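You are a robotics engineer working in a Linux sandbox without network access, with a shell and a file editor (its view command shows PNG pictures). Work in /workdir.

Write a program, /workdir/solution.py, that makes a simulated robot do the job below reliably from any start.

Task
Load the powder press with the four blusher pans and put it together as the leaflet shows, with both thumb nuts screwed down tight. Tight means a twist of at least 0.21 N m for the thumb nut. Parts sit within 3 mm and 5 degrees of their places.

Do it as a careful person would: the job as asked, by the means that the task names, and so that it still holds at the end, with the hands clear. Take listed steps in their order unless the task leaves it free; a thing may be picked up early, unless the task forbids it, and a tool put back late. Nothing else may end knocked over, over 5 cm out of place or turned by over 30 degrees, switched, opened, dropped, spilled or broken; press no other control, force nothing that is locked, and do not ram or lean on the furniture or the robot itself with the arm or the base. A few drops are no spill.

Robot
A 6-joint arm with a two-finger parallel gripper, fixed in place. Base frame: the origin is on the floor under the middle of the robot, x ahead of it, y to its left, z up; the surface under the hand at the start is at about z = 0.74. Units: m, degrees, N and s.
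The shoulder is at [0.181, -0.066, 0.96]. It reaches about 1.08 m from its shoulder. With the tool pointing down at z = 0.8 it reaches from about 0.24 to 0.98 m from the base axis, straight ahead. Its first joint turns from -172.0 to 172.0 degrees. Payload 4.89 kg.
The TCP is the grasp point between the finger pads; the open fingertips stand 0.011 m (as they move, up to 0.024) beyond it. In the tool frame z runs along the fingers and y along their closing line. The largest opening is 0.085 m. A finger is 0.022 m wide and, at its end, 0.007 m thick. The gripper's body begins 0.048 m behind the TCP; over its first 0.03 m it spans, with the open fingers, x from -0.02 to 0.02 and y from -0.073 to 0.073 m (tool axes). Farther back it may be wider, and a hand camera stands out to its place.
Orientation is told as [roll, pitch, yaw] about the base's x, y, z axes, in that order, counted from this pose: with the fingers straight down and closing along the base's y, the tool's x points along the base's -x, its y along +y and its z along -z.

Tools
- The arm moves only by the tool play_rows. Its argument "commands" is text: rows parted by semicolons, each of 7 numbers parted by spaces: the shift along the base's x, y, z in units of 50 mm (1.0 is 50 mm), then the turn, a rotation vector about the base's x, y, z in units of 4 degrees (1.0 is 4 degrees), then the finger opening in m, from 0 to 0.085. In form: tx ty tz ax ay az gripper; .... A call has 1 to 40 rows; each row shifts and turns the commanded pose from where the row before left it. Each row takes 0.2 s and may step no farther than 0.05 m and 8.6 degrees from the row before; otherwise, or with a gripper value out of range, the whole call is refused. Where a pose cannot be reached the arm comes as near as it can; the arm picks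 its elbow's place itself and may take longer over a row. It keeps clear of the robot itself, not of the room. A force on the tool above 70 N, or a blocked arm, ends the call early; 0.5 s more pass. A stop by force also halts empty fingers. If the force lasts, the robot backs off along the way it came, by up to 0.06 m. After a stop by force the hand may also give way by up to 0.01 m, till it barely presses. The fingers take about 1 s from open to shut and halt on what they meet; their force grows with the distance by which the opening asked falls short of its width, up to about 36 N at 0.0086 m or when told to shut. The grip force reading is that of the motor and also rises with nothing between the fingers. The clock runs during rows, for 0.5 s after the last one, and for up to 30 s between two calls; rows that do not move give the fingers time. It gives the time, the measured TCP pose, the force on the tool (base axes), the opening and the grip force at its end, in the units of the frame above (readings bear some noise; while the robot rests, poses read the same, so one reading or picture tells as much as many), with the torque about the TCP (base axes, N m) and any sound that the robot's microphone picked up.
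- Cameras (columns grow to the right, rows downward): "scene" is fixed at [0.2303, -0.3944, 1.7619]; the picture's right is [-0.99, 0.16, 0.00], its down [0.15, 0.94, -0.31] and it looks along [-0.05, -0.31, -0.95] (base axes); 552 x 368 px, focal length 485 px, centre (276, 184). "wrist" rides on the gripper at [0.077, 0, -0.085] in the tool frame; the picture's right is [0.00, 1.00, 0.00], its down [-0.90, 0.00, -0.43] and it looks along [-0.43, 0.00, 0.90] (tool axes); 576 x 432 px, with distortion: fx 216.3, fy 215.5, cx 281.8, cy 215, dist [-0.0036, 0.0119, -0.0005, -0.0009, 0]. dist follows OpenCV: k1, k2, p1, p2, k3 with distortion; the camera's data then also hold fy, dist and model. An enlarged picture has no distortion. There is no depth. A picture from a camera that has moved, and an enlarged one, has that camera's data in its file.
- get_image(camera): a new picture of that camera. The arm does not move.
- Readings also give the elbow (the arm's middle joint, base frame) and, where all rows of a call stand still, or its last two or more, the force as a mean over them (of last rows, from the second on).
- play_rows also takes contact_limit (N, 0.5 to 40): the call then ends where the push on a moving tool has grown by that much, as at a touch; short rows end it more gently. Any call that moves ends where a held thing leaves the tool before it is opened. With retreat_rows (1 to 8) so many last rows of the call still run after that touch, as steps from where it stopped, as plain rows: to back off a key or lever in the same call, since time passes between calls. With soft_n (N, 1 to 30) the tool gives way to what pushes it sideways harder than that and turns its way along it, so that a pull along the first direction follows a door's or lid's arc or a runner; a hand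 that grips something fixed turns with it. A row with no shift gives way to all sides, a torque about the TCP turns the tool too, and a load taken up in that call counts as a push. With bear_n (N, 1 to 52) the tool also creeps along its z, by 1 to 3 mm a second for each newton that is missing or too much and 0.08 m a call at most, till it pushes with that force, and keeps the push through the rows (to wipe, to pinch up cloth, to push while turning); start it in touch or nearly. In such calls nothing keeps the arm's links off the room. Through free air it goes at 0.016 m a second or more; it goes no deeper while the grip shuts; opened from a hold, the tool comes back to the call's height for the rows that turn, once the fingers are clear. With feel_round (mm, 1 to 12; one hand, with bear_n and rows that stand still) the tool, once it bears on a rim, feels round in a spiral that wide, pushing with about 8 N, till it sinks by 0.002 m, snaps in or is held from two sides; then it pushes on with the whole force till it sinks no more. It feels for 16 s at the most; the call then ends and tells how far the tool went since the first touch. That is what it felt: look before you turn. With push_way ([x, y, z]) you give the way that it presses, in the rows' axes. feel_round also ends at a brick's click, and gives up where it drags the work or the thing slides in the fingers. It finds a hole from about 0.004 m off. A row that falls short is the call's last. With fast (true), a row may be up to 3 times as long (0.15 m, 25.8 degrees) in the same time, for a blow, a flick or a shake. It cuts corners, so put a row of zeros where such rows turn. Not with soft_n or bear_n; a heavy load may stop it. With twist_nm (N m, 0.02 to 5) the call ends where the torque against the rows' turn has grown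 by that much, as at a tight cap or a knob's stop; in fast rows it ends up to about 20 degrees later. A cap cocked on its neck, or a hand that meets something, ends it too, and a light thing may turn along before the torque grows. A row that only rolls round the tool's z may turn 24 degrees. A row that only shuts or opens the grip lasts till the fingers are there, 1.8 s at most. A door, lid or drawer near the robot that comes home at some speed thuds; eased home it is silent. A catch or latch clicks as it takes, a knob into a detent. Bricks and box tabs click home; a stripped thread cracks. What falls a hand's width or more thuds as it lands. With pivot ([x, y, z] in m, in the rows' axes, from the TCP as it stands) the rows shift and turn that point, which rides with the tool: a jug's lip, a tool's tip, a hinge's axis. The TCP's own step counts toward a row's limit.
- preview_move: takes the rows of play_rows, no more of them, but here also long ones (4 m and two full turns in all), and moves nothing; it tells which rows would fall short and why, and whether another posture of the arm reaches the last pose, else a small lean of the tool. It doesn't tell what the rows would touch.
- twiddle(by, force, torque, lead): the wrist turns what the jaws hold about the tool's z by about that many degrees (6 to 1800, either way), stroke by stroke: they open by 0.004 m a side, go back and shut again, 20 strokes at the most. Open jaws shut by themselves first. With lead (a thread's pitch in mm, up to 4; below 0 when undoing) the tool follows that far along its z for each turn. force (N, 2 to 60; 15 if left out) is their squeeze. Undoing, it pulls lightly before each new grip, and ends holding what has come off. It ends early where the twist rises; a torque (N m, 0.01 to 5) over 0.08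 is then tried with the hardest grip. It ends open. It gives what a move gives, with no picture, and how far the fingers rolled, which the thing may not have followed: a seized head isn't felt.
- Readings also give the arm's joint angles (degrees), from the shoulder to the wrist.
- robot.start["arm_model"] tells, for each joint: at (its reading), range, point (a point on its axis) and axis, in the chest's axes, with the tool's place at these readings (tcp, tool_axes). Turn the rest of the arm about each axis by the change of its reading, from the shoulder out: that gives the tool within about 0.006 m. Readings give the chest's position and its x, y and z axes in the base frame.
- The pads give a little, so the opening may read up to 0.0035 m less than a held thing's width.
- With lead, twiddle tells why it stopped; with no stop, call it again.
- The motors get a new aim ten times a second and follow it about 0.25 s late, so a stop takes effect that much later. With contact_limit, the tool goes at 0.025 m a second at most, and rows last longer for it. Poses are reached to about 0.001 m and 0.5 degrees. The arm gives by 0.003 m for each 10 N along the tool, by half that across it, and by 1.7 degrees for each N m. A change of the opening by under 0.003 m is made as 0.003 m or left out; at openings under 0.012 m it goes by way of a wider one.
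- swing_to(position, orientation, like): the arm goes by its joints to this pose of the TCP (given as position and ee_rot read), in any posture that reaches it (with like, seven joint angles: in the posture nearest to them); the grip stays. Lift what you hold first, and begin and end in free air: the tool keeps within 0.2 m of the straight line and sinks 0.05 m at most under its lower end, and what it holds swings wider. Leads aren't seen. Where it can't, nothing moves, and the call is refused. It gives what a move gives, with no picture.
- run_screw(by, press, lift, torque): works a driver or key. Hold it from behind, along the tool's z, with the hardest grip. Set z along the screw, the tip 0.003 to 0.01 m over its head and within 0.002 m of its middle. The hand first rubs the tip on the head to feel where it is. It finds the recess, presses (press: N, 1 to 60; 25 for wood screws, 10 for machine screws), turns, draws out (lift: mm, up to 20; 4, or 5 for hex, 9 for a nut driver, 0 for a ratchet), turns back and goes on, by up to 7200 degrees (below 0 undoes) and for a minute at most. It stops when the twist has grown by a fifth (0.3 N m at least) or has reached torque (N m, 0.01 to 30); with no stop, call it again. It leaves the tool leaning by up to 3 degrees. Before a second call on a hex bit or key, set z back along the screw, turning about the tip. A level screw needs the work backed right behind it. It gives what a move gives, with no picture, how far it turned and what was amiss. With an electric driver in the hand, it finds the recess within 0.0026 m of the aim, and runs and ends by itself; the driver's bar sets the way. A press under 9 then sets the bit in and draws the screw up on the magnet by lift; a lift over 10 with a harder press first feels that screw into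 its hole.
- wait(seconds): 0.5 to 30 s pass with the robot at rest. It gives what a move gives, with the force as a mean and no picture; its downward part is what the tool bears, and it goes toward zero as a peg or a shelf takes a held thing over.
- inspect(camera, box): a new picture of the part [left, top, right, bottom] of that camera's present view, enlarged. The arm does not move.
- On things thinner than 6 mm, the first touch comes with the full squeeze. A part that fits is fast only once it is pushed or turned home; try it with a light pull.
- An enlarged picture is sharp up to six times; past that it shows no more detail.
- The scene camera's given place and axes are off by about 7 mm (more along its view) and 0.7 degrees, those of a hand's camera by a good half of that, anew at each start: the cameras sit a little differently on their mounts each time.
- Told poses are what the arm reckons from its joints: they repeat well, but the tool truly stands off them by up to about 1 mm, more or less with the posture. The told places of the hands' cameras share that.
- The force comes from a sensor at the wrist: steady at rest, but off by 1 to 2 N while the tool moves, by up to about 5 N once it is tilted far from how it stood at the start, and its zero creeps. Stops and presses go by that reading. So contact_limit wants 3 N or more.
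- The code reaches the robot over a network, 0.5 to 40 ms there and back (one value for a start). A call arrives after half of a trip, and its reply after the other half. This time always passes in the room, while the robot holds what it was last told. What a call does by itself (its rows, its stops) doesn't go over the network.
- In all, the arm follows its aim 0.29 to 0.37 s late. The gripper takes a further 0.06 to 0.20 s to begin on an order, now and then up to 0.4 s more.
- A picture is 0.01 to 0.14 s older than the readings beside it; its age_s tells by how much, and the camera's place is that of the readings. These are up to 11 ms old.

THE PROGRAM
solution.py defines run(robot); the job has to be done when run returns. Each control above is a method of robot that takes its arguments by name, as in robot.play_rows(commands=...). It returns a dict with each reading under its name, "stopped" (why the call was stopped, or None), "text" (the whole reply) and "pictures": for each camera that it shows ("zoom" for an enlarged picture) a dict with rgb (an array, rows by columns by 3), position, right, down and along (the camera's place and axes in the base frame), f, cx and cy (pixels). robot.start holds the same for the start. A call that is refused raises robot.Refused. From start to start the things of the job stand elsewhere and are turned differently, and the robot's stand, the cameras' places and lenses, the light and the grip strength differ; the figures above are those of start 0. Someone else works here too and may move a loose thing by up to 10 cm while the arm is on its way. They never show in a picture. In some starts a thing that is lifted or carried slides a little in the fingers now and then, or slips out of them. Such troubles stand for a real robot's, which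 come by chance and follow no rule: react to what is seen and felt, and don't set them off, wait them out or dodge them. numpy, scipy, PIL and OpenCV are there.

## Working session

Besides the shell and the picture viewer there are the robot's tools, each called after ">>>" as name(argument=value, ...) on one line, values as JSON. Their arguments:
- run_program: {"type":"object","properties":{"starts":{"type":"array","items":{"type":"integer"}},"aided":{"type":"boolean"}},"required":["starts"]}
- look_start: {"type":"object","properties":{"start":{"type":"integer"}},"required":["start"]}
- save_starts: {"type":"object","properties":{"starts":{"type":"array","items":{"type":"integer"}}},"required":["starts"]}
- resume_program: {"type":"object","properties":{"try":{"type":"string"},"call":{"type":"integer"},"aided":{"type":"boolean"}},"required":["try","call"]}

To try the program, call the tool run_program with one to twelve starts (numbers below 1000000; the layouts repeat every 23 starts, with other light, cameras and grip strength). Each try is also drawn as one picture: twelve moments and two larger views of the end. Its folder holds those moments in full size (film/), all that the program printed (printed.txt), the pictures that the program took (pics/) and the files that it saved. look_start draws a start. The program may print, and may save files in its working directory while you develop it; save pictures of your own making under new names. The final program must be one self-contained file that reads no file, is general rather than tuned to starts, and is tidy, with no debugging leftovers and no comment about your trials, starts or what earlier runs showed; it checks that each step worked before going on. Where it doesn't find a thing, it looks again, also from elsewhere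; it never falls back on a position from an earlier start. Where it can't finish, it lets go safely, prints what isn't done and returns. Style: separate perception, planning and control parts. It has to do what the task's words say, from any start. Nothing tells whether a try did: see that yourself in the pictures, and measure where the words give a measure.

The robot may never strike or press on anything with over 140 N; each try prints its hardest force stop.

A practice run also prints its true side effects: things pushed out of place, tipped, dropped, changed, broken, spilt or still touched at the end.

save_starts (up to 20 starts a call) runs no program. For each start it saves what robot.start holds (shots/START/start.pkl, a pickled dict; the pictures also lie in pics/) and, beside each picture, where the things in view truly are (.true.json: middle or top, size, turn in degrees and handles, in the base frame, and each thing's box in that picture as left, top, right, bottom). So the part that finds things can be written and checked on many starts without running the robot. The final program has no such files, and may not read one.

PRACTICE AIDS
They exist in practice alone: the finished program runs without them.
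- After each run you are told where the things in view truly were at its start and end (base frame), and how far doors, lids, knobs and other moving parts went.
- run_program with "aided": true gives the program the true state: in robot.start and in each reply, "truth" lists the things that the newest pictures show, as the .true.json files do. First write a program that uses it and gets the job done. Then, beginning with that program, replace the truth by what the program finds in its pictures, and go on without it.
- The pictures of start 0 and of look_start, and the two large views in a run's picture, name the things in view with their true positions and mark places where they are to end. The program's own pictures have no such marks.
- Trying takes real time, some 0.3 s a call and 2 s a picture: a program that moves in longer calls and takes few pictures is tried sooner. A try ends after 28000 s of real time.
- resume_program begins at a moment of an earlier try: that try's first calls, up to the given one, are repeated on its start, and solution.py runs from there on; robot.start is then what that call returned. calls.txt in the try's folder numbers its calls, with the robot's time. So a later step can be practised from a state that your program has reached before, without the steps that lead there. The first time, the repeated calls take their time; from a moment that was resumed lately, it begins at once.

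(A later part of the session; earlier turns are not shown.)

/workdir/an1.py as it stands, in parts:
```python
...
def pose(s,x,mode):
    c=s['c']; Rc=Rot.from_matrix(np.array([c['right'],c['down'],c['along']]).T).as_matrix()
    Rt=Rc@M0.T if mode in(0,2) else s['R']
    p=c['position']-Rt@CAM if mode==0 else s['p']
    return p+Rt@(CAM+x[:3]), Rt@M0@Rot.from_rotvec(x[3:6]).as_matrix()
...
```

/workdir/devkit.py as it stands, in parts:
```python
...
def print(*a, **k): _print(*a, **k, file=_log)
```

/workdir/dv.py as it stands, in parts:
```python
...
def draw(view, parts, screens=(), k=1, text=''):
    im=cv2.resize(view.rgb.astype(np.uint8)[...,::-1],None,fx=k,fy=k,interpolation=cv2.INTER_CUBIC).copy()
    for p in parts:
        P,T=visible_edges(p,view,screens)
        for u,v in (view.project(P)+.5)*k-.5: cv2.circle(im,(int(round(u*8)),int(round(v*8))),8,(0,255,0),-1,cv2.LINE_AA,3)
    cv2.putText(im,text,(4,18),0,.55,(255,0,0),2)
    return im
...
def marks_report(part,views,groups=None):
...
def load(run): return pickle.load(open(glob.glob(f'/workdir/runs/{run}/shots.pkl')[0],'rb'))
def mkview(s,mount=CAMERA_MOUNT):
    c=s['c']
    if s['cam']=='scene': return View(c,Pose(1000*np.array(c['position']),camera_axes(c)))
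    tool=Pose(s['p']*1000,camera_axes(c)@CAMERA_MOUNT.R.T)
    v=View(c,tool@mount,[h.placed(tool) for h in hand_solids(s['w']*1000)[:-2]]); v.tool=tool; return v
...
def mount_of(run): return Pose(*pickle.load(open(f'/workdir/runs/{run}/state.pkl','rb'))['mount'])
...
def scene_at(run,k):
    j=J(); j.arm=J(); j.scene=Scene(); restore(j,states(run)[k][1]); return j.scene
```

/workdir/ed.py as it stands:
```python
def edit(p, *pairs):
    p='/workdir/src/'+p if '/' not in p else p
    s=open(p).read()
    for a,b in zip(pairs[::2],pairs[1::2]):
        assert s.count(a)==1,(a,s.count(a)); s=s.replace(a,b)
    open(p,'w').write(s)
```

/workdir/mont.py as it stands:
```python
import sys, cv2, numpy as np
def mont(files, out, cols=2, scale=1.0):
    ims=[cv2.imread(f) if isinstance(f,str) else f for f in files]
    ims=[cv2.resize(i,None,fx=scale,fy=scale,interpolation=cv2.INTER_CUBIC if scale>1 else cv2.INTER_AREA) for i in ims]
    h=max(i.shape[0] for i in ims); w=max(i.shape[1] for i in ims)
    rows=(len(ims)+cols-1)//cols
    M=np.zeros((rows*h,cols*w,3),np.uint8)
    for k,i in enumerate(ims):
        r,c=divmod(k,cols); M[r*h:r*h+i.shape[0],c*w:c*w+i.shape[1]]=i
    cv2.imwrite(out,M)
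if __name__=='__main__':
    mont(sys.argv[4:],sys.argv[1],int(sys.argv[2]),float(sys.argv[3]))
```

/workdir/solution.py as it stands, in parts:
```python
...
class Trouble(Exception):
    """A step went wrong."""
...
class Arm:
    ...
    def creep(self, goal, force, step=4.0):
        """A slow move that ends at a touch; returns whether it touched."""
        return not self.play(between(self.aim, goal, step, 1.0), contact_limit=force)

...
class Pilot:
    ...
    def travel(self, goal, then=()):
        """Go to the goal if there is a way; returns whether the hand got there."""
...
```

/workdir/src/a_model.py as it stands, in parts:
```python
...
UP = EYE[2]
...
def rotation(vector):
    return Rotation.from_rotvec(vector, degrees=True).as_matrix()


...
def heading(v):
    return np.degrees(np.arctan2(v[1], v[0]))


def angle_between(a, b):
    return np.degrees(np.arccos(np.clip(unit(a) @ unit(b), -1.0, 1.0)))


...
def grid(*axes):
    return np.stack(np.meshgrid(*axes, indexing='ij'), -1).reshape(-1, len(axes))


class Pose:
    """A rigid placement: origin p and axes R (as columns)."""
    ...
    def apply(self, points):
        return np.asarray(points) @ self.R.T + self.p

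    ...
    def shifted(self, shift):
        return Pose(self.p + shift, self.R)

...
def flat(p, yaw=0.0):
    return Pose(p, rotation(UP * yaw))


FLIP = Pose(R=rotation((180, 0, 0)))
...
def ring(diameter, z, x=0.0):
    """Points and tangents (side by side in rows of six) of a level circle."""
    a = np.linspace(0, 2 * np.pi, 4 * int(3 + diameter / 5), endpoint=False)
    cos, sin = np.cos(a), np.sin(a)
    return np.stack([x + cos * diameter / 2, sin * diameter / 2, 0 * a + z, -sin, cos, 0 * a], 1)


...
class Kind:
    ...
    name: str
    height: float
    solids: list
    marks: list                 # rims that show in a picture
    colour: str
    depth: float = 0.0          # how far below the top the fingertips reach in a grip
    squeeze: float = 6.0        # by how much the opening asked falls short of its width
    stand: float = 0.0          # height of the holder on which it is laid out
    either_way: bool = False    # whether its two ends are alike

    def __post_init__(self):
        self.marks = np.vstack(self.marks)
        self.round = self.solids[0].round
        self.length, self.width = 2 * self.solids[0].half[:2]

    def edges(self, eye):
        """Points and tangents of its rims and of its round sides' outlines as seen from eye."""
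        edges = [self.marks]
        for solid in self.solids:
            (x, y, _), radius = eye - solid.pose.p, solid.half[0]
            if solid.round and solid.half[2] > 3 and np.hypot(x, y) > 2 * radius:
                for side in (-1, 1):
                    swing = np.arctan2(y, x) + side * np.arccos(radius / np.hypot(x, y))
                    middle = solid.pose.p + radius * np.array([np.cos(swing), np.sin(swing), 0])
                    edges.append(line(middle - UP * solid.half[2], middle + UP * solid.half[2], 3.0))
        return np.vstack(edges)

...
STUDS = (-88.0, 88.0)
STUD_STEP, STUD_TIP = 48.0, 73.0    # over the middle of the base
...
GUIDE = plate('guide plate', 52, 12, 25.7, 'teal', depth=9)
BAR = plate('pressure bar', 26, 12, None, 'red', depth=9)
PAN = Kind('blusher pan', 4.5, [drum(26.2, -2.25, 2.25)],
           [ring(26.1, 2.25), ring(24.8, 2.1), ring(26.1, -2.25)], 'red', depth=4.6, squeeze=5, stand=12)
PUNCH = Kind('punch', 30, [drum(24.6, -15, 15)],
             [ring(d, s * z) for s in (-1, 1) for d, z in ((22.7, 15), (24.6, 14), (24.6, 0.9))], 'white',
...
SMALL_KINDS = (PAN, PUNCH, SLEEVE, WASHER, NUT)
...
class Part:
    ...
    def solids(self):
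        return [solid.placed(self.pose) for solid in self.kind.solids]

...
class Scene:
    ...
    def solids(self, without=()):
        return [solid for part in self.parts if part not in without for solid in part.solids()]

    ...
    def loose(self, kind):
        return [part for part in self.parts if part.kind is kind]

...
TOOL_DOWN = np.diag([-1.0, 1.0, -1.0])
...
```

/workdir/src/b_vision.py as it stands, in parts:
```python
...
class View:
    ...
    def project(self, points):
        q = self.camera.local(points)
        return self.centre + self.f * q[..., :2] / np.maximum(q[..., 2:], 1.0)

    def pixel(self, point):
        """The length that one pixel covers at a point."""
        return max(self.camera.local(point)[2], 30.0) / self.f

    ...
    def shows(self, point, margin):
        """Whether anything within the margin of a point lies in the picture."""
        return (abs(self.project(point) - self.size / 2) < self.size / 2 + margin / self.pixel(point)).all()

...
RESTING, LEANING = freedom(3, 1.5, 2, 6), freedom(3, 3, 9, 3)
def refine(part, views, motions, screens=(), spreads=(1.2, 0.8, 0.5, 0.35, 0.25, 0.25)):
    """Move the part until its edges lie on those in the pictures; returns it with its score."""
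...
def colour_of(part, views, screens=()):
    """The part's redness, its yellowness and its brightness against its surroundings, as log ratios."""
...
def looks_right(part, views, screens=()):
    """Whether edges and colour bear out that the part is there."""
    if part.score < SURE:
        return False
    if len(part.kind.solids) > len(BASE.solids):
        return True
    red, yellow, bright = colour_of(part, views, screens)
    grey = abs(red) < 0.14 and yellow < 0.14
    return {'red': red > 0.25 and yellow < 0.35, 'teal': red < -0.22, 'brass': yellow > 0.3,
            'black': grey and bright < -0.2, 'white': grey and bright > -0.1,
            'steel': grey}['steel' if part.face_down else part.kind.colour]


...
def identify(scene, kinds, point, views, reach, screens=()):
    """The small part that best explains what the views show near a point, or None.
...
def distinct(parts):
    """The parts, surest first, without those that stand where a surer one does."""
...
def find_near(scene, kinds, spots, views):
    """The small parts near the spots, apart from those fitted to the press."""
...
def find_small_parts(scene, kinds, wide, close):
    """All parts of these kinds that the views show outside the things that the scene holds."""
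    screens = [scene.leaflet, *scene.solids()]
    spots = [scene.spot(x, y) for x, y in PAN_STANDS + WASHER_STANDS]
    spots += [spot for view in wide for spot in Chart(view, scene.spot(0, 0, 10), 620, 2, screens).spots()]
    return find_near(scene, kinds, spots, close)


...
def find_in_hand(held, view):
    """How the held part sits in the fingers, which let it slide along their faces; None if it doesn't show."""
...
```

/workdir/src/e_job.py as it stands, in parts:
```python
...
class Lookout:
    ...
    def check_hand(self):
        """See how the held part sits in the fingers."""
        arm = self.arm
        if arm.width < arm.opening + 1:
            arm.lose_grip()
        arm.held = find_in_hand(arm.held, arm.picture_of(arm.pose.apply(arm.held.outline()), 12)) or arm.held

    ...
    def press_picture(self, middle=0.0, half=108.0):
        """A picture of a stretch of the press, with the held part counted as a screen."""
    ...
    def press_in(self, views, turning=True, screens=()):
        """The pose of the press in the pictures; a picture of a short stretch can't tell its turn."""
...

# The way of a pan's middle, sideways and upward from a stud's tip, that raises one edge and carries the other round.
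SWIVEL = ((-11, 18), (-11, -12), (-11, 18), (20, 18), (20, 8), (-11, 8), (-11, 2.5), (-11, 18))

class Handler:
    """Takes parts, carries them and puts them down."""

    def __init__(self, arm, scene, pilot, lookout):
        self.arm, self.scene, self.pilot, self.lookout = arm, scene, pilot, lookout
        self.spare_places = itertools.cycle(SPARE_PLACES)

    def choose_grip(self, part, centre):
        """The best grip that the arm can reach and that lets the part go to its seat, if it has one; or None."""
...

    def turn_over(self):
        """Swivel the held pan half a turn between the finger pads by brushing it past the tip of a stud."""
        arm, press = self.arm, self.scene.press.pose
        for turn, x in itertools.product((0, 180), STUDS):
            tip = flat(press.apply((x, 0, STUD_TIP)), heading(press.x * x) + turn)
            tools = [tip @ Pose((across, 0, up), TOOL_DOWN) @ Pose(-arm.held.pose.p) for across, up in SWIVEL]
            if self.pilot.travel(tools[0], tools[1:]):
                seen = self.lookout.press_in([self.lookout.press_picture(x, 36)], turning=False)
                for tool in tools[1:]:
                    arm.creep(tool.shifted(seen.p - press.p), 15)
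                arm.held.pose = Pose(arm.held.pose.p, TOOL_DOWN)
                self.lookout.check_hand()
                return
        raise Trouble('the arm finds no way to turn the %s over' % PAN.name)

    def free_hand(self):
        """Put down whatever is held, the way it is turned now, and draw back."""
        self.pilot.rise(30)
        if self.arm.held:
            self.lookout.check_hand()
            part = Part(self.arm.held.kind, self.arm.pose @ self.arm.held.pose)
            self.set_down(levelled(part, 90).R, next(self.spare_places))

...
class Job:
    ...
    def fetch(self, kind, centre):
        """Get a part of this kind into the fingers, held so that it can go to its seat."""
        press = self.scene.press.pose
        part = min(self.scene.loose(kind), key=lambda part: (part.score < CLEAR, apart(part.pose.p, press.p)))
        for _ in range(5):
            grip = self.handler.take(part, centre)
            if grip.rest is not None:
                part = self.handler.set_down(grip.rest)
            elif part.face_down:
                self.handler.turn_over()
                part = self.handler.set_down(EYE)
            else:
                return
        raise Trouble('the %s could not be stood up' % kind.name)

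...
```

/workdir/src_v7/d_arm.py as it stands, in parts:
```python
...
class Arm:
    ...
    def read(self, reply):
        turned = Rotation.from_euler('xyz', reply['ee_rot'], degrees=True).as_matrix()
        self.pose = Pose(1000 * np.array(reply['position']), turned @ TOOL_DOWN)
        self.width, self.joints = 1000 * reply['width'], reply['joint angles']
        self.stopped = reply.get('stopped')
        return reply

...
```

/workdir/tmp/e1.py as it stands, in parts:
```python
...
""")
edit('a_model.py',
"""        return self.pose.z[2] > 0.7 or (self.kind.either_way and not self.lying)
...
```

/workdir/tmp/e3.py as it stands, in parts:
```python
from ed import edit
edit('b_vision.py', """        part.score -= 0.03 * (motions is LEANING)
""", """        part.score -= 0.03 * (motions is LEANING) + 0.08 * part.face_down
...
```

```bash
cd /workdir && cut -c1-260 runs/038_start142/log.txt | head -150
```

```text
  252/   0  take <blusher pan [ 324.68 -732.07  762.79] tilt 0.4 yaw 0.0 s 0.70 err [ 0.68 -0.07 -1.21]> (-54.0, 0, 10.25)
  252/   1   choose_grip -> Grip([ 324.81 -732.    784.42] [-179.99   -0.35    0.2 ] rest False open 40 cost 0.0)
  258/   4   refind -> True <blusher pan [ 323.2  -732.08  763.41] tilt 0.0 yaw 0.0 s 0.91 err [-0.8  -0.08 -0.59]>
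  258/   5   choose_grip -> Grip([ 323.2  -732.08  785.04] [-180.   -0.   -0.] rest False open 40 cost 0.0)
  259/   8   refind -> True <blusher pan [ 323.24 -732.13  762.11] tilt 0.0 yaw -0.0 s 0.80 err [-0.76 -0.13 -1.89]>
  264/  11   creep -> touched False miss [-0.44  0.13  1.16] F [0.  0.  0.4]
  266/  13   creep -> touched False miss [-0.14  0.13  0.16] F [ 0.1 -0.1  0.3]
  269/  17   check_hand -> in hand [-0.21  0.09 21.8 ] swing 1.2 w 26.0 <blusher pan [ 322.67 -732.31  787.1 ] tilt 1.0 yaw -0.0 s 0.70 err [-1.33 -0.31 -1.9 ]>
  269/  17  turn_over
  272/  20   press_in -> <press base [ 169.42 -542.    746.97] tilt 0.0 yaw 0.2 s 0.00 err [-0.58 -0.   -1.03] 0.2>
  274/  21   creep -> touched False miss [ 0.87  0.52 -0.56] F [ 0.7 -0.2  0.9]
  276/  22   creep -> touched False miss [0.77 0.52 0.44] F [ 0.1 -0.1 -0.6]
  279/  23   creep -> touched False miss [0.27 0.5  0.24] F [ 0.2  0.1 -0.3]
  280/  24   creep -> touched False miss [0.27 0.5  0.24] F [ 0.2 -0.2  0.3]
  282/  25   creep -> touched False miss [0.47 1.02 0.74] F [-0.2 -0.1 -0.1]
  283/  26   creep -> touched False miss [0.17 0.72 0.34] F [0.1 0.1 0.7]
  285/  27   creep -> touched False miss [0.17 0.72 0.24] F [ 0.  -0.1 -0.5]
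  285/  28   check_hand -> in hand [-2.34  0.06 26.29] swing 18.8 w 26.0 <blusher pan [  90.41 -541.47  833.71] tilt 18.7 yaw -179.8 s 0.49 err [-3.59  0.53 -8.29]>
  285/  28  @@ turned [(array([ 480., -732.,  764.]), 0), (array([ 428., -732.,  764.]), 0), (array([ 376., -732.,  764.]), 0), (array([  94., -542.,  842.]), 92)]
  285/  28  set_down M (40.0, 90.0)
  290/  33   check_hand -> in hand [-1.69  0.1  25.43] swing 19.9 w 26.0 <blusher pan [ 210.15 -645.31  786.45] tilt 1.2 yaw -180.0 s 0.51 err [-5.85 -0.31 -5.55]>
  294/  35   creep -> touched False miss [ 0.78 -0.13  0.61] F [0.6 0.6 0.7]
  295/  36   creep -> touched True miss [ 0.48 -0.33  9.31] F [0.5 0.5 0.8]
  298/  39  @@ down [(array([ 480., -732.,  764.]), 0), (array([ 428., -732.,  764.]), 0), (array([ 376., -732.,  764.]), 0), (array([ 225., -646.,  752.]), 180)]
  298/  39  take <blusher pan [ 376.68 -731.97  762.54] tilt 1.1 yaw -0.0 s 0.68 err [ 0.68  0.03 -1.46]> (-54.0, 0, 10.25)
  298/  40   choose_grip -> Grip([ 377.08 -732.    784.17] [180.    -1.05  -0.1 ] rest False open 40 cost 0.0)
  302/  44   refind -> True <blusher pan [ 375.32 -731.85  763.25] tilt 0.0 yaw -0.0 s 0.90 err [-0.68  0.15 -0.75]>
  302/  45   choose_grip -> Grip([ 375.32 -731.85  784.88] [180.  -0.  -0.] rest False open 40 cost 0.0)
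  304/  48   refind -> True <blusher pan [ 375.31 -731.96  763.05] tilt 0.0 yaw -0.0 s 0.82 err [-0.69  0.04 -0.95]>
  309/  51   creep -> touched False miss [-0.21  0.36  0.32] F [-0.1  0.2  0.5]
  311/  53   creep -> touched False miss [-0.21  0.16  0.42] F [ 0.  -0.2  0.5]
  312/  55   creep -> touched False miss [-0.21  0.06  0.52] F [-0.1  0.1  0.1]
  314/  57   creep -> touched False miss [-0.31  0.16 -0.48] F [-0.1  0.1  0.2]
  317/  61   check_hand -> in hand [-0.31  0.1  22.33] swing 0.7 w 26.0 <blusher pan [ 375.05 -732.5   787.27] tilt 0.8 yaw -0.0 s 0.71 err [-0.95  0.5  -1.73]>
  317/  61  turn_over
  320/  64   press_in -> <press base [ 169.48 -541.82  747.23] tilt 0.0 yaw 0.2 s 0.00 err [-0.52  0.18 -0.77] 0.2>
  322/  65   creep -> touched False miss [ 0.9   0.23 -0.66] F [ 0.9 -0.4  0.1]
  324/  66   creep -> touched False miss [ 0.2   0.03 -0.16] F [ 0.1 -0.4 -0.2]
  326/  67   creep -> touched False miss [ 0.5   0.31 -0.16] F [ 0.4 -0.1 -0.3]
  328/  68   creep -> touched False miss [ 0.6   0.31 -0.16] F [-0.1 -0.1 -0.2]
  330/  69   creep -> touched False miss [ 0.2   0.13 -0.46] F [-0.6 -0.6  0. ]
  331/  70   creep -> touched False miss [ 0.3  -0.07  0.14] F [-0.1  0.   0.4]
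  333/  71   creep -> touched False miss [0.4  0.03 0.14] F [ 0.   0.1 -0.5]
  333/  72   check_hand -> in hand [-1.42  0.1  25.34] swing 23.4 w 26.0 <blusher pan [  91.78 -541.96  835.36] tilt 23.4 yaw -179.7 s 0.52 err [-2.22  0.04 -6.64]>
  333/  72  @@ turned [(array([ 480., -732.,  764.]), 0), (array([ 428., -732.,  764.]), 0), (array([  94., -542.,  842.]), 96), (array([ 225., -646.,  752.]), 180)]
  333/  72  set_down M (130.0, 90.0)
  337/  77   check_hand -> in hand [-1.03  0.17 24.84] swing 24.0 w 26.0 <blusher pan [ 309.73 -645.99  786.5 ] tilt 0.7 yaw 179.9 s 0.56 err [-4.27  0.01 -4.5 ]>
  341/  79   creep -> touched False miss [-0.22 -0.33 -0.02] F [0.7 0.4 1. ]
  342/  80   creep -> touched True miss [-0.02 -0.23  9.48] F [0.8 0.6 0.5]
  345/  83  @@ down [(array([ 480., -732.,  764.]), 0), (array([ 428., -732.,  764.]), 0), (array([ 321., -646.,  752.]), 180), (array([ 225., -646.,  752.]), 180)]
  345/  83  === STEP 1 blusher pan  wall 274 cpu 5
  345/  83  take <blusher pan [ 209.4  -646.41  750.85] tilt 0.1 yaw -180.0 s 1.00 err [-15.6   -0.41  -1.15]> (-54.0, 0, 10.25)
  345/  84   choose_grip -> Grip([ 209.37 -646.4   772.78] [-180.      0.07    0.04] rest False open 40 cost 0.0)
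  349/  88   refind -> True <blusher pan [ 224.41 -644.69  749.32] tilt 180.0 yaw -0.0 s 0.47 err [-0.59  1.31 -2.68]>
  353/  91   refind -> True <blusher pan [ 223.21 -645.14  754.96] tilt 161.5 yaw 0.1 s 0.48 err [-1.79  0.86  2.96]>
  359/  94   refind -> True <blusher pan [ 223.29 -645.14  754.37] tilt 161.3 yaw 1.5 s 0.48 err [-1.71  0.86  2.37]>
  359/  95   choose_grip -> Grip([ 224.84 -651.89  774.86] [-73.94  18.64   1.  ] rest False open 40 cost 0.9)
  365/  98   refind -> True <blusher pan [ 223.52 -645.07  753.43] tilt 162.1 yaw 3.1 s 0.40 err [-1.48  0.93  1.43]>
  371/ 101   creep -> touched False miss [ 0.33  0.21 -0.12] F [ 0.4 -0.1  0.5]
  374/ 104   ##  play_rows stopped in row 2: the held thing left the tool; the commanded pose is now the measured one | t: 373.7 position: [0.2255, -0.6512, 0.7983] ee_rot: [0.8, 18.5, -74.0] contact_force: [0.6, -0.2, -0.7] torque: [0.05, 0.09, 0.01] width: 0
  374/ 104   !! TROUBLE in rise Trouble('the part slipped out of the fingers')
  374/ 104  free_hand
  375/ 106  === STEP 1 blusher pan AGAIN wall 300 cpu 9
  384/ 134  finish blusher pan (-54.0, 0, 10.25)
  403/ 141   press_in -> <press base [ 169.5  -542.06  747.57] tilt 0.0 yaw 0.1 s 0.00 err [-0.5  -0.06 -0.43] 0.1>
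  403/ 141   inspect_seat -> None None press <press base [ 169.5  -542.06  747.57] tilt 0.0 yaw 0.1 s 0.00 err [-0.5  -0.06 -0.43] 0.1>
  403/ 141  finish -> False
  403/ 141  finish blusher pan (-18.0, 0, 10.25)
  408/ 148   press_in -> <press base [ 169.5  -542.15  747.64] tilt 0.0 yaw 0.1 s 0.00 err [-0.5  -0.15 -0.36] 0.1>
  408/ 148   inspect_seat -> None None press <press base [ 169.5  -542.15  747.64] tilt 0.0 yaw 0.1 s 0.00 err [-0.5  -0.15 -0.36] 0.1>
  408/ 148  finish -> False
  408/ 148  finish blusher pan (18.0, 0, 10.25)
  413/ 155   press_in -> <press base [ 169.49 -542.09  747.52] tilt 0.0 yaw 0.2 s 0.00 err [-0.51 -0.09 -0.48] 0.2>
  413/ 155   inspect_seat -> None None press <press base [ 169.49 -542.09  747.52] tilt 0.0 yaw 0.2 s 0.00 err [-0.51 -0.09 -0.48] 0.2>
  413/ 155  finish -> False
  413/ 155  finish blusher pan (54.0, 0, 10.25)
  418/ 162   press_in -> <press base [ 169.64 -542.32  747.8 ] tilt 0.0 yaw 0.2 s 0.00 err [-0.36 -0.32 -0.2 ] 0.2>
  418/ 162   inspect_seat -> None None press <press base [ 169.64 -542.32  747.8 ] tilt 0.0 yaw 0.2 s 0.00 err [-0.36 -0.32 -0.2 ] 0.2>
  418/ 162  finish -> False
  418/ 162  search blusher pan
  425/ 180   search_on <press base [ 169.64 -542.32  747.8 ] tilt 0.0 yaw 0.2 s 1.00 err [-0.36 -0.32 -0.2 ] 0.2> blusher pan
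  463/ 188   search_on -> 
  463/ 188   search_on <guide plate [ -44.85 -806.51  765.01] tilt 0.9 yaw 0.0 s 0.70 err [0.15 0.49 0.01] 0.0> blusher pan
  504/ 196   search_on -> <blusher pan [ -60.9  -806.73  774.44] tilt 177.7 yaw 0.0 s 0.48 err [-288.9  -163.73   22.44]> <blusher pan [ -26.03 -806.64  775.12] tilt 162.9 yaw 0.4 s 0.63 err [-254.03 -163.64   23.12]> <blusher pan [   9.51 -806.82  778.38] til
  504/ 196   search_on <pressure bar [ 180.06 -841.49  764.8 ] tilt 0.6 yaw 0.2 s 0.71 err [ 0.06  0.51 -0.2 ] 0.2> blusher pan
  530/ 204   search_on -> 
  530/ 204  search -> 
                <press base [ 169.64 -542.32  747.8 ] tilt 0.0 yaw 0.2 s 1.00 err [-0.36 -0.32 -0.2 ] 0.2>
                <guide plate [ -44.85 -806.51  765.01] tilt 0.9 yaw 0.0 s 0.70 err [0.15 0.49 0.01] 0.0>
                <pressure bar [ 180.06 -841.49  764.8 ] tilt 0.6 yaw 0.2 s 0.71 err [ 0.06  0.51 -0.2 ] 0.2>
                <punch [  85.17 -678.75  764.56] tilt 0.2 yaw 0.0 s 0.61 err [0.17 0.25 0.56]>
                <punch [ -67.   -539.71  755.49] tilt 0.8 yaw -0.0 s 0.61 err [0.   0.29 0.49]>
                <punch [  87.1  -730.78  764.21] tilt 0.6 yaw 0.0 s 0.59 err [0.1  0.22 0.21]>
                <punch [-135.03 -568.5   752.33] tilt 89.8 yaw 79.8 s 0.57 err [-0.03  0.5   0.33]>
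                <stop sleeve [-138.93 -717.01  758.76] tilt 0.8 yaw 0.0 s 0.71 err [ 0.07 -0.01 -0.24]>
                <stop sleeve [ 408.55 -540.35  750.64] tilt 0.6 yaw 0.0 s 0.62 err [-0.45  0.65  0.64]>
                <thick washer [ -28.17 -656.76  762.75] tilt 0.2 yaw -0.0 s 0.71 err [-0.17  0.24 -0.25]>
                <thick washer [ 387.78 -656.54  763.3 ] tilt 0.2 yaw -0.0 s 0.69 err [-0.22  0.46  0.3 ]>
                <thumb nut [  15.87 -704.03  757.76] tilt 1.5 yaw -0.0 s 0.75>
                <thumb nut [ 278.62 -709.52  758.96] tilt 0.9 yaw 0.0 s 0.70>
                <blusher pan [   9.51 -806.82  778.38] tilt 165.7 yaw 0.0 s 0.69 err [-218.49 -163.82   26.38]>
                <blusher pan [ 480.67 -731.57  762.81] tilt 0.7 yaw 0.0 s 0.67 err [ 0.67  0.43 -1.19]>
                <blusher pan [ 428.69 -731.68  762.52] tilt 1.9 yaw 0.0 s 0.65 err [ 0.69  0.32 -1.48]>
                <blusher pan [ -26.03 -806.64  775.12] tilt 162.9 yaw 0.4 s 0.63 err [-254.03 -163.64   23.12]>
  530/ 204  take <blusher pan [   9.51 -806.82  778.38] tilt 165.7 yaw 0.0 s 0.69 err [-218.49 -163.82   26.38]> (-54.0, 0, 10.25)
  530/ 205   choose_grip -> Grip([  11.29 -811.85  799.34] [165.29  -8.16 -11.78] rest False open 40 cost 0.1)
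  563/ 208   refind -> True <blusher pan [   9.19 -808.87  778.08] tilt 141.8 yaw 5.0 s 0.59 err [-218.81 -165.87   26.08]>
  563/ 209   choose_grip -> Grip([  12.67 -813.64  798.42] [-74.13  13.79  -5.54] rest True open 40 cost 14.9)
  568/ 212   refind -> True <blusher pan [   8.85 -806.7   771.51] tilt 180.0 yaw -0.0 s 0.47 err [-219.15 -163.7    19.51]>
  568/ 213   choose_grip -> Grip([   8.85 -806.7   795.19] [180.  -0.  -0.] rest False open 40 cost 0.0)
  572/ 216   refind -> True <blusher pan [   9.28 -807.    771.21] tilt 180.0 yaw -0.0 s 0.60 err [-218.72 -164.     19.21]>
  578/ 219   creep -> touched False miss [-0.98 -0.1   0.61] F [ 0.2 -0.1  0.4]
  579/ 221   creep -> touched False miss [-0.18  0.6   0.41] F [0.2 0.  0. ]
  581/ 223   creep -> touched False miss [-0.38 -0.9   0.31] F [0.5 0.4 0.1]
  583/ 225   creep -> touched False miss [ 0.32 -0.3   0.21] F [0.2 0.  0.4]
  587/ 228   !! TROUBLE in take Trouble('the fingers missed the blusher pan')
  587/ 228  free_hand
  589/ 230  === STEP 1 blusher pan AGAIN wall 636 cpu 209
  598/ 258  finish blusher pan (-54.0, 0, 10.25)
  617/ 265   press_in -> <press base [ 169.67 -542.14  747.68] tilt 0.0 yaw 0.1 s 0.00 err [-0.33 -0.14 -0.32] 0.1>
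  617/ 265   inspect_seat -> None None press <press base [ 169.67 -542.14  747.68] tilt 0.0 yaw 0.1 s 0.00 err [-0.33 -0.14 -0.32] 0.1>
  617/ 265  finish -> False
  617/ 265  finish blusher pan (-18.0, 0, 10.25)
  622/ 272   press_in -> <press base [ 169.54 -542.1   747.65] tilt 0.0 yaw 0.1 s 0.00 err [-0.46 -0.1  -0.35] 0.1>
  622/ 272   inspect_seat -> None None press <press base [ 169.54 -542.1   747.65] tilt 0.0 yaw 0.1 s 0.00 err [-0.46 -0.1  -0.35] 0.1>
  622/ 272  finish -> False
  622/ 272  finish blusher pan (18.0, 0, 10.25)
  627/ 279   press_in -> <press base [ 169.62 -542.22  747.98] tilt 0.0 yaw 0.1 s 0.00 err [-0.38 -0.22 -0.02] 0.1>
  627/ 279   inspect_seat -> None None press <press base [ 169.62 -542.22  747.98] tilt 0.0 yaw 0.1 s 0.00 err [-0.38 -0.22 -0.02] 0.1>
  627/ 279  finish -> False
  627/ 279  finish blusher pan (54.0, 0, 10.25)
  632/ 286   press_in -> <press base [ 169.71 -542.38  747.79] tilt 0.0 yaw 0.2 s 0.00 err [-0.29 -0.38 -0.21] 0.2>
  632/ 286   inspect_seat -> None None press <press base [ 169.71 -542.38  747.79] tilt 0.0 yaw 0.2 s 0.00 err [-0.29 -0.38 -0.21] 0.2>
  632/ 286  finish -> False
  632/ 286  search blusher pan
  639/ 304   search_on <press base [ 169.71 -542.38  747.79] tilt 0.0 yaw 0.2 s 1.00 err [-0.29 -0.38 -0.21] 0.2> blusher pan
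  677/ 312   search_on -> 
  677/ 312   search_on <guide plate [ -45.09 -806.66  764.23] tilt 1.0 yaw 0.0 s 0.68 err [-0.09  0.34 -0.77] 0.0> blusher pan
  718/ 320   search_on -> <blusher pan [ -61.75 -806.55  772.86] tilt 177.2 yaw -0.1 s 0.44 err [-289.75 -163.55   20.86]> <blusher pan [ -25.84 -806.6   775.77] tilt 163.2 yaw 0.3 s 0.66 err [-253.84 -163.6    23.77]> <blusher pan [   9.54 -806.79  771.9 ] ti
  718/ 320   search_on <pressure bar [ 180.11 -841.53  764.15] tilt 0.7 yaw 0.2 s 0.69 err [ 0.11  0.47 -0.85] 0.2> blusher pan
  744/ 328   search_on -> 
  744/ 328  search -> 
                <press base [ 169.71 -542.38  747.79] tilt 0.0 yaw 0.2 s 1.00 err [-0.29 -0.38 -0.21] 0.2>
                <guide plate [ -45.09 -806.66  764.23] tilt 1.0 yaw 0.0 s 0.68 err [-0.09  0.34 -0.77] 0.0>
                <pressure bar [ 180.11 -841.53  764.15] tilt 0.7 yaw 0.2 s 0.69 err [ 0.11  0.47 -0.85] 0.2>
                <punch [  85.1  -678.78  764.04] tilt 0.2 yaw 0.0 s 0.60 err [0.1  0.22 0.04]>
                <punch [  87.   -730.81  763.64] tilt 0.8 yaw 0.0 s 0.59 err [ 0.    0.19 -0.36]>
                <punch [-135.5  -568.29  751.74] tilt 89.2 yaw 88.4 s 0.58 err [-0.5   0.71 -0.26]>
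                <punch [ -67.15 -539.73  755.16] tilt 0.9 yaw -0.0 s 0.57 err [-0.15  0.27  0.16]>
                <stop sleeve [-139.26 -717.11  758.12] tilt 0.9 yaw 0.0 s 0.68 err [-0.26 -0.11 -0.88]>
```

```bash
cd /workdir && cat > t34.py <<'E'
exec(open('dv.py').read())
run='038_start142'; S=load(run); m=mount_of(run)
print([s['n'] for s in S][:40])
ims=[]
for s in S:
    if s['n'] in (17,20,28,33,72,77,88,91,94,98,212):
        v=mkview(s,m); ims.append(draw(v,[],text=str(s['n'])))
for s in S:
    if s['n'] in range(165,180) and s['cam']=='wrist':
        v=mkview(s,m)
        if v.shows(np.array([225,-646,752.]),-10) and v.f>300: ims.append(draw(v,[],text=str(s['n'])))
mont(ims,'tmp/a.png',4,0.7)
E
python3 t34.py
```

```text
[4, 8, 17, 20, 28, 33, 39, 44, 48, 61, 64, 72, 77, 83, 88, 91, 94, 98, 110, 111, 112, 113, 114, 115, 116, 119, 120, 121, 122, 123, 124, 125, 128, 129, 130, 131, 132, 133, 134, 137]
```

View /workdir/tmp/a.png

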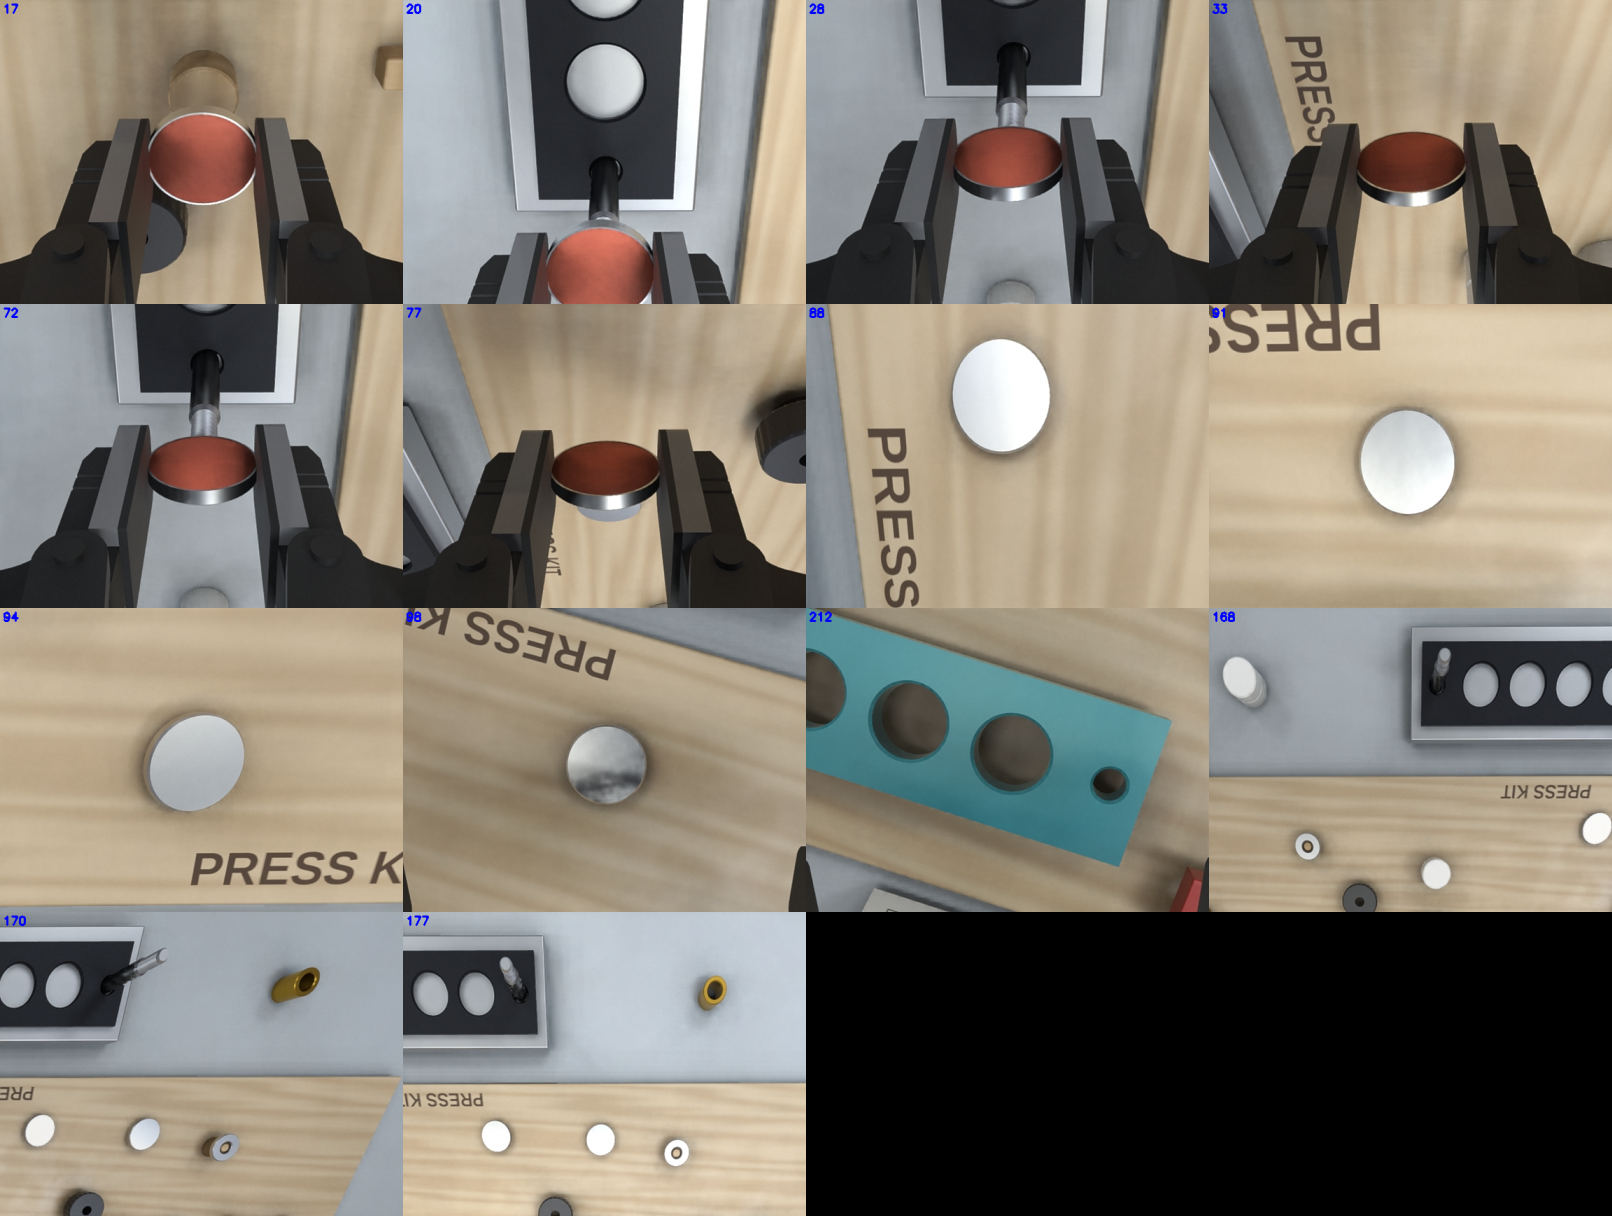

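```bash
cd /workdir && cat > t35.py <<'E'
exec(open('dv.py').read())
run='038_start142'; S=load(run); m=mount_of(run)
V={s['n']:mkview(s,m) for s in S if s['n'] in (88,91,94,98,168,170,177,212,208,216)}
K=replace(PAN,marks=[ring(25.2,-2.25)])
vs=[V[n] for n in (88,91,94,98)]
for d in (24.4,24.8,25.2,25.6,26.0,26.2):
    K=replace(PAN,marks=[ring(d,-2.25)])
    r=refine(Part(K,Pose((224.3,-645.5,751.3))@FLIP),vs,RESTING); print(d,r.pose.p,'%.2f'%r.score,'%.1f'%angle_between(r.pose.z,UP))
K=replace(PAN,marks=[ring(25.2,-2.25)]); r=refine(Part(K,Pose((224.3,-645.5,751.3))@FLIP),vs,RESTING)
p=Part(PAN,r.pose)
def crop(v,parts,k=3):
    im=draw(v,parts,k=k); u,w=(v.project(p.pose.p)*k).astype(int); h=int(19/v.pixel(p.pose.p)*k)
    return cv2.resize(im[max(w-h,0):w+h,max(u-h,0):u+h],(420,420))
mont([crop(v,[]) for v in vs]+[crop(v,[p]) for v in vs],'tmp/a.png',4,1)
n=len(ring(26.1,0)); marks_report(p,vs,[n,len(ring(24.8,0)),n])
for v in vs: print(colour_of(p,[v]))
g=Part(PAN,Pose((9.28,-807,771.2))@FLIP)
for n in (208,212,216): print(colour_of(g,[V[n]]))
E
python3 t35.py
```

```text
24.4 [ 224.22 -645.32  752.85] 0.61 179.7
24.8 [ 224.18 -645.31  752.46] 0.78 179.9
25.2 [ 224.2  -645.31  752.06] 0.70 179.1
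25.6 [ 224.24 -645.34  751.31] 0.61 179.3
26.0 [ 224.2  -645.38  750.68] 0.46 178.8
26.2 [ 224.22 -645.4   750.14] 0.44 177.3
   mark [13.05  0.    2.25] n 27 w 0.40 dr -0.12 dz 0.07
   mark [13.05  0.   -2.25] n 128 w 0.48 dr -0.17 dz 0.43
[-0.01 -0.    0.32]
[-0.02  0.    0.2 ]
[-0.02 -0.01  0.08]
[-0.02 -0.01  0.04]
[ 0.06  0.09 -0.59]
[ 0.03  0.07 -0.42]
[ 0.01  0.08 -0.62]
```

View /workdir/tmp/a.png

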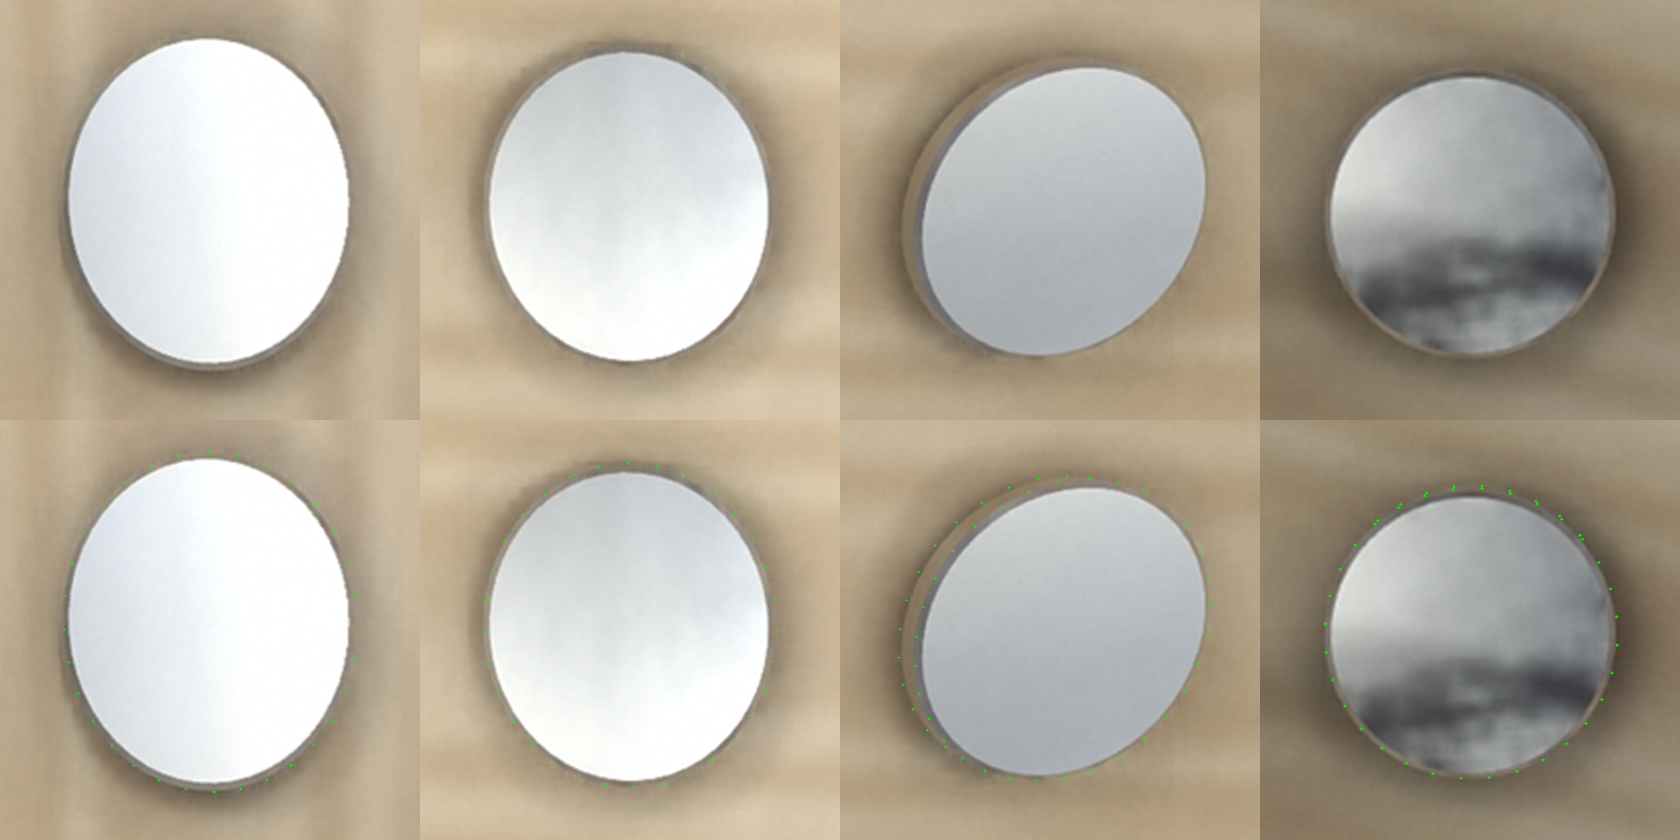

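```bash
cd /workdir && cat > tmp/e4.py <<'E'
from ed import edit
edit('a_model.py',
"""    either_way: bool = False    # whether its two ends are alike
""",
"""    either_way: bool = False    # whether its two ends are alike
    underside: tuple = ()       # the rims that show from below, where they differ
""",
"""        edges = [self.marks]
""",
"""        edges = list(self.underside) if self.underside and eye[2] < 0 else [self.marks]
""",
"""'red', depth=4.6, squeeze=5, stand=12)
""",
"""'red', depth=4.6, squeeze=5, stand=12,
           underside=(ring(24.8, -2.25), ring(26.1, 2.25)))
""")
edit('b_vision.py',
"""    return {'red': red > 0.25 and yellow < 0.35, 'teal': red < -0.22, 'brass': yellow > 0.3,
            'black': grey and bright < -0.2, 'white': grey and bright > -0.1,
            'steel': grey}['steel' if part.face_down else part.kind.colour]
""",
"""    if part.face_down:
        return grey and bright > -0.25
    return {'red': red > 0.25 and yellow < 0.35, 'teal': red < -0.22, 'brass': yellow > 0.3,
            'black': grey and bright < -0.2, 'white': grey and bright > -0.1, 'steel': grey}[part.kind.colour]
""")
s=open('src/e_job.py').read()
a=s.index("    def turn_over(self):"); b=s.index("    def free_hand(self):")
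s=s[:a]+'''    def turn_over(self):
        """Swivel the held pan half a turn between the finger pads by brushing it past the tip of a stud."""
        arm, press = self.arm, self.scene.press.pose

        def tools(tip, stroke):
            return [tip @ Pose((across, 0, up), TOOL_DOWN) @ Pose(-arm.held.pose.p) for across, up in stroke]

        for turn, x in itertools.product((0, 180), STUDS):
            tip = flat(press.apply((x, 0, STUD_TIP)), heading(press.x * x) + turn)
            first, *others = tools(tip, [stop for stroke, _ in SWIVEL for stop in stroke])
            if self.pilot.travel(first, others):
                break
        else:
            raise Trouble('the arm finds no way to turn the %s over' % PAN.name)
        tip = tip.shifted(self.lookout.press_in([self.lookout.press_picture(x, 36)], turning=False).p - press.p)
        for stroke, tilt in SWIVEL:
            for tool in tools(tip, stroke):
                arm.creep(tool, 15)
            arm.held.pose = Pose(arm.held.pose.p, TOOL_DOWN @ rotation((0, 180 - tilt, 0)))
            self.lookout.check_hand()

'''+s[b:]
a=s.index("# The way of a pan's middle"); b=s.index("class Handler:")
s=s[:a]+'''# The strokes that turn a pan over: the way of its middle, outward and upward from a stud's tip, and its turn by then.
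SWIVEL = ((((-11, 18), (-11, -10), (-11, 18)), 65),
          (((22, 18), (22, 5), (-11, 5), (-11, 18)), 160),
          (((-11, 2), (-11, 18)), 180))


'''+s[b:]
open('src/e_job.py','w').write(s)
E
PYTHONPATH=. python3 tmp/e4.py && ./build.sh && awk 'length>120' solution.py
cat > t36.py <<'E'
exec(open('dv.py').read())
run='038_start142'; S=load(run); m=mount_of(run)
V={s['n']:mkview(s,m) for s in S if s['n']<230}
sc=scene_at(run,1)
sc.parts=[p for p in sc.parts if p.kind is not PAN]
def sh(p): return p and '%s %s %.2f tilt %.0f %s'%(p.kind.name,p.pose.p,p.score,angle_between(p.pose.z,UP),'')
for ns in ([88],[91],[94],[98],[88,91],[88,98]):
    print(ns,sh(identify(sc,[PAN],np.array([215,-646,751.]),[V[n] for n in ns],20,sc.solids())))
wide,close=[V[165],V[174]] if 165 in V else None,None
ns=[n for n in V if 163<n<=180]; print(ns)
W=[V[n] for n in ns]; wide,close=[W[0],W[7]],W[1:7]+W[8:]
keep=sc.parts; sc.parts=[p for p in keep if not p.kind.round]
for p in distinct(find_small_parts(sc,list(SMALL_KINDS),wide,close)): print('  ',sh(p))
sc.parts=keep
for p in distinct(find_small_parts(sc,[PAN],wide,close)): print('  single',sh(p))
for host,lo,hi in ((sc.press,181,188),(sc.loose(GUIDE)[0],189,196),(sc.loose(BAR)[0],197,204)):
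    views=[V[n] for n in V if lo<=n<=hi]
    rows = [y for y in (0, -26, 26, -50, 50) if abs(y) < host.kind.width / 2 + 20]
    print(host.kind.name,len(views),[sh(p) for p in find_near(sc, [PAN], host.pose.apply(grid(np.arange(-112, 113, 28), rows, [0])), views)])
for n in (28,72):
    for tilt in (65,160):
        h=Part(PAN,Pose((-.2,0,21.8),TOOL_DOWN@rotation((0,-tilt,0)))); r=find_in_hand(h,V[n]); print(n,tilt,r and (r.pose.p,'%.2f'%r.score,'%.0f'%angle_between(r.pose.z,-UP),r.pose.z))
E
time python3 t36.py
```

```text
[88] blusher pan [ 224.33 -645.12  751.9 ] 0.71 tilt 179 
[91] blusher pan [ 224.01 -645.42  751.86] 0.73 tilt 180 
[94] blusher pan [ 223.66 -645.07  751.23] 0.68 tilt 179 
[98] blusher pan [ 224.32 -645.53  755.2 ] 0.43 tilt 161 
[88, 91] blusher pan [ 224.17 -645.27  752.59] 0.69 tilt 179 
[88, 98] blusher pan [ 224.19 -645.38  754.01] 0.51 tilt 172 
[165, 166, 167, 168, 169, 170, 171, 174, 175, 176, 177, 178, 179, 180]
   thumb nut [  15.87 -704.03  757.76] 0.75 tilt 1 
   thick washer [ -28.17 -656.76  762.75] 0.71 tilt 0 
   stop sleeve [-138.93 -717.01  758.76] 0.71 tilt 1 
   thumb nut [ 278.62 -709.52  758.96] 0.70 tilt 1 
   thick washer [ 387.78 -656.54  763.3 ] 0.69 tilt 0 
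   blusher pan [ 480.67 -731.57  762.81] 0.67 tilt 1 
   blusher pan [ 428.69 -731.68  762.52] 0.65 tilt 2 
   stop sleeve [ 408.55 -540.35  750.64] 0.62 tilt 1 
   punch [  85.17 -678.75  764.56] 0.61 tilt 0 
   punch [ -67.   -539.71  755.49] 0.61 tilt 1 
   punch [  87.1  -730.78  764.21] 0.59 tilt 1 
   punch [-135.03 -568.5   752.33] 0.57 tilt 90 
   blusher pan [ 320.93 -645.99  751.97] 0.56 tilt 179 
   blusher pan [ 228.   -642.71  751.98] 0.54 tilt 179 
  single blusher pan [ 480.67 -731.57  762.81] 0.67 tilt 1 
  single blusher pan [ 428.69 -731.68  762.52] 0.65 tilt 2 
  single blusher pan [ 320.75 -646.    752.71] 0.57 tilt 176 
  single blusher pan [ 228.   -642.71  751.98] 0.54 tilt 179 
press base 4 []
guide plate 4 []
pressure bar 4 []
28 65 (array([-4.09, -0.02, 24.66]), '0.53', '90', array([ 1., -0., -0.]))
28 160 (array([-7.4 ,  0.03, 30.18]), '0.53', '152', array([ 0.47, -0.  ,  0.88]))
72 65 (array([-5.37, -0.06, 26.49]), '0.51', '94', array([1.  , 0.  , 0.06]))
72 160 (array([-6.34, -0.07, 28.77]), '0.52', '147', array([ 0.55, -0.  ,  0.84]))
real	2m59.419s
user	2m55.966s
sys	0m1.029s
```

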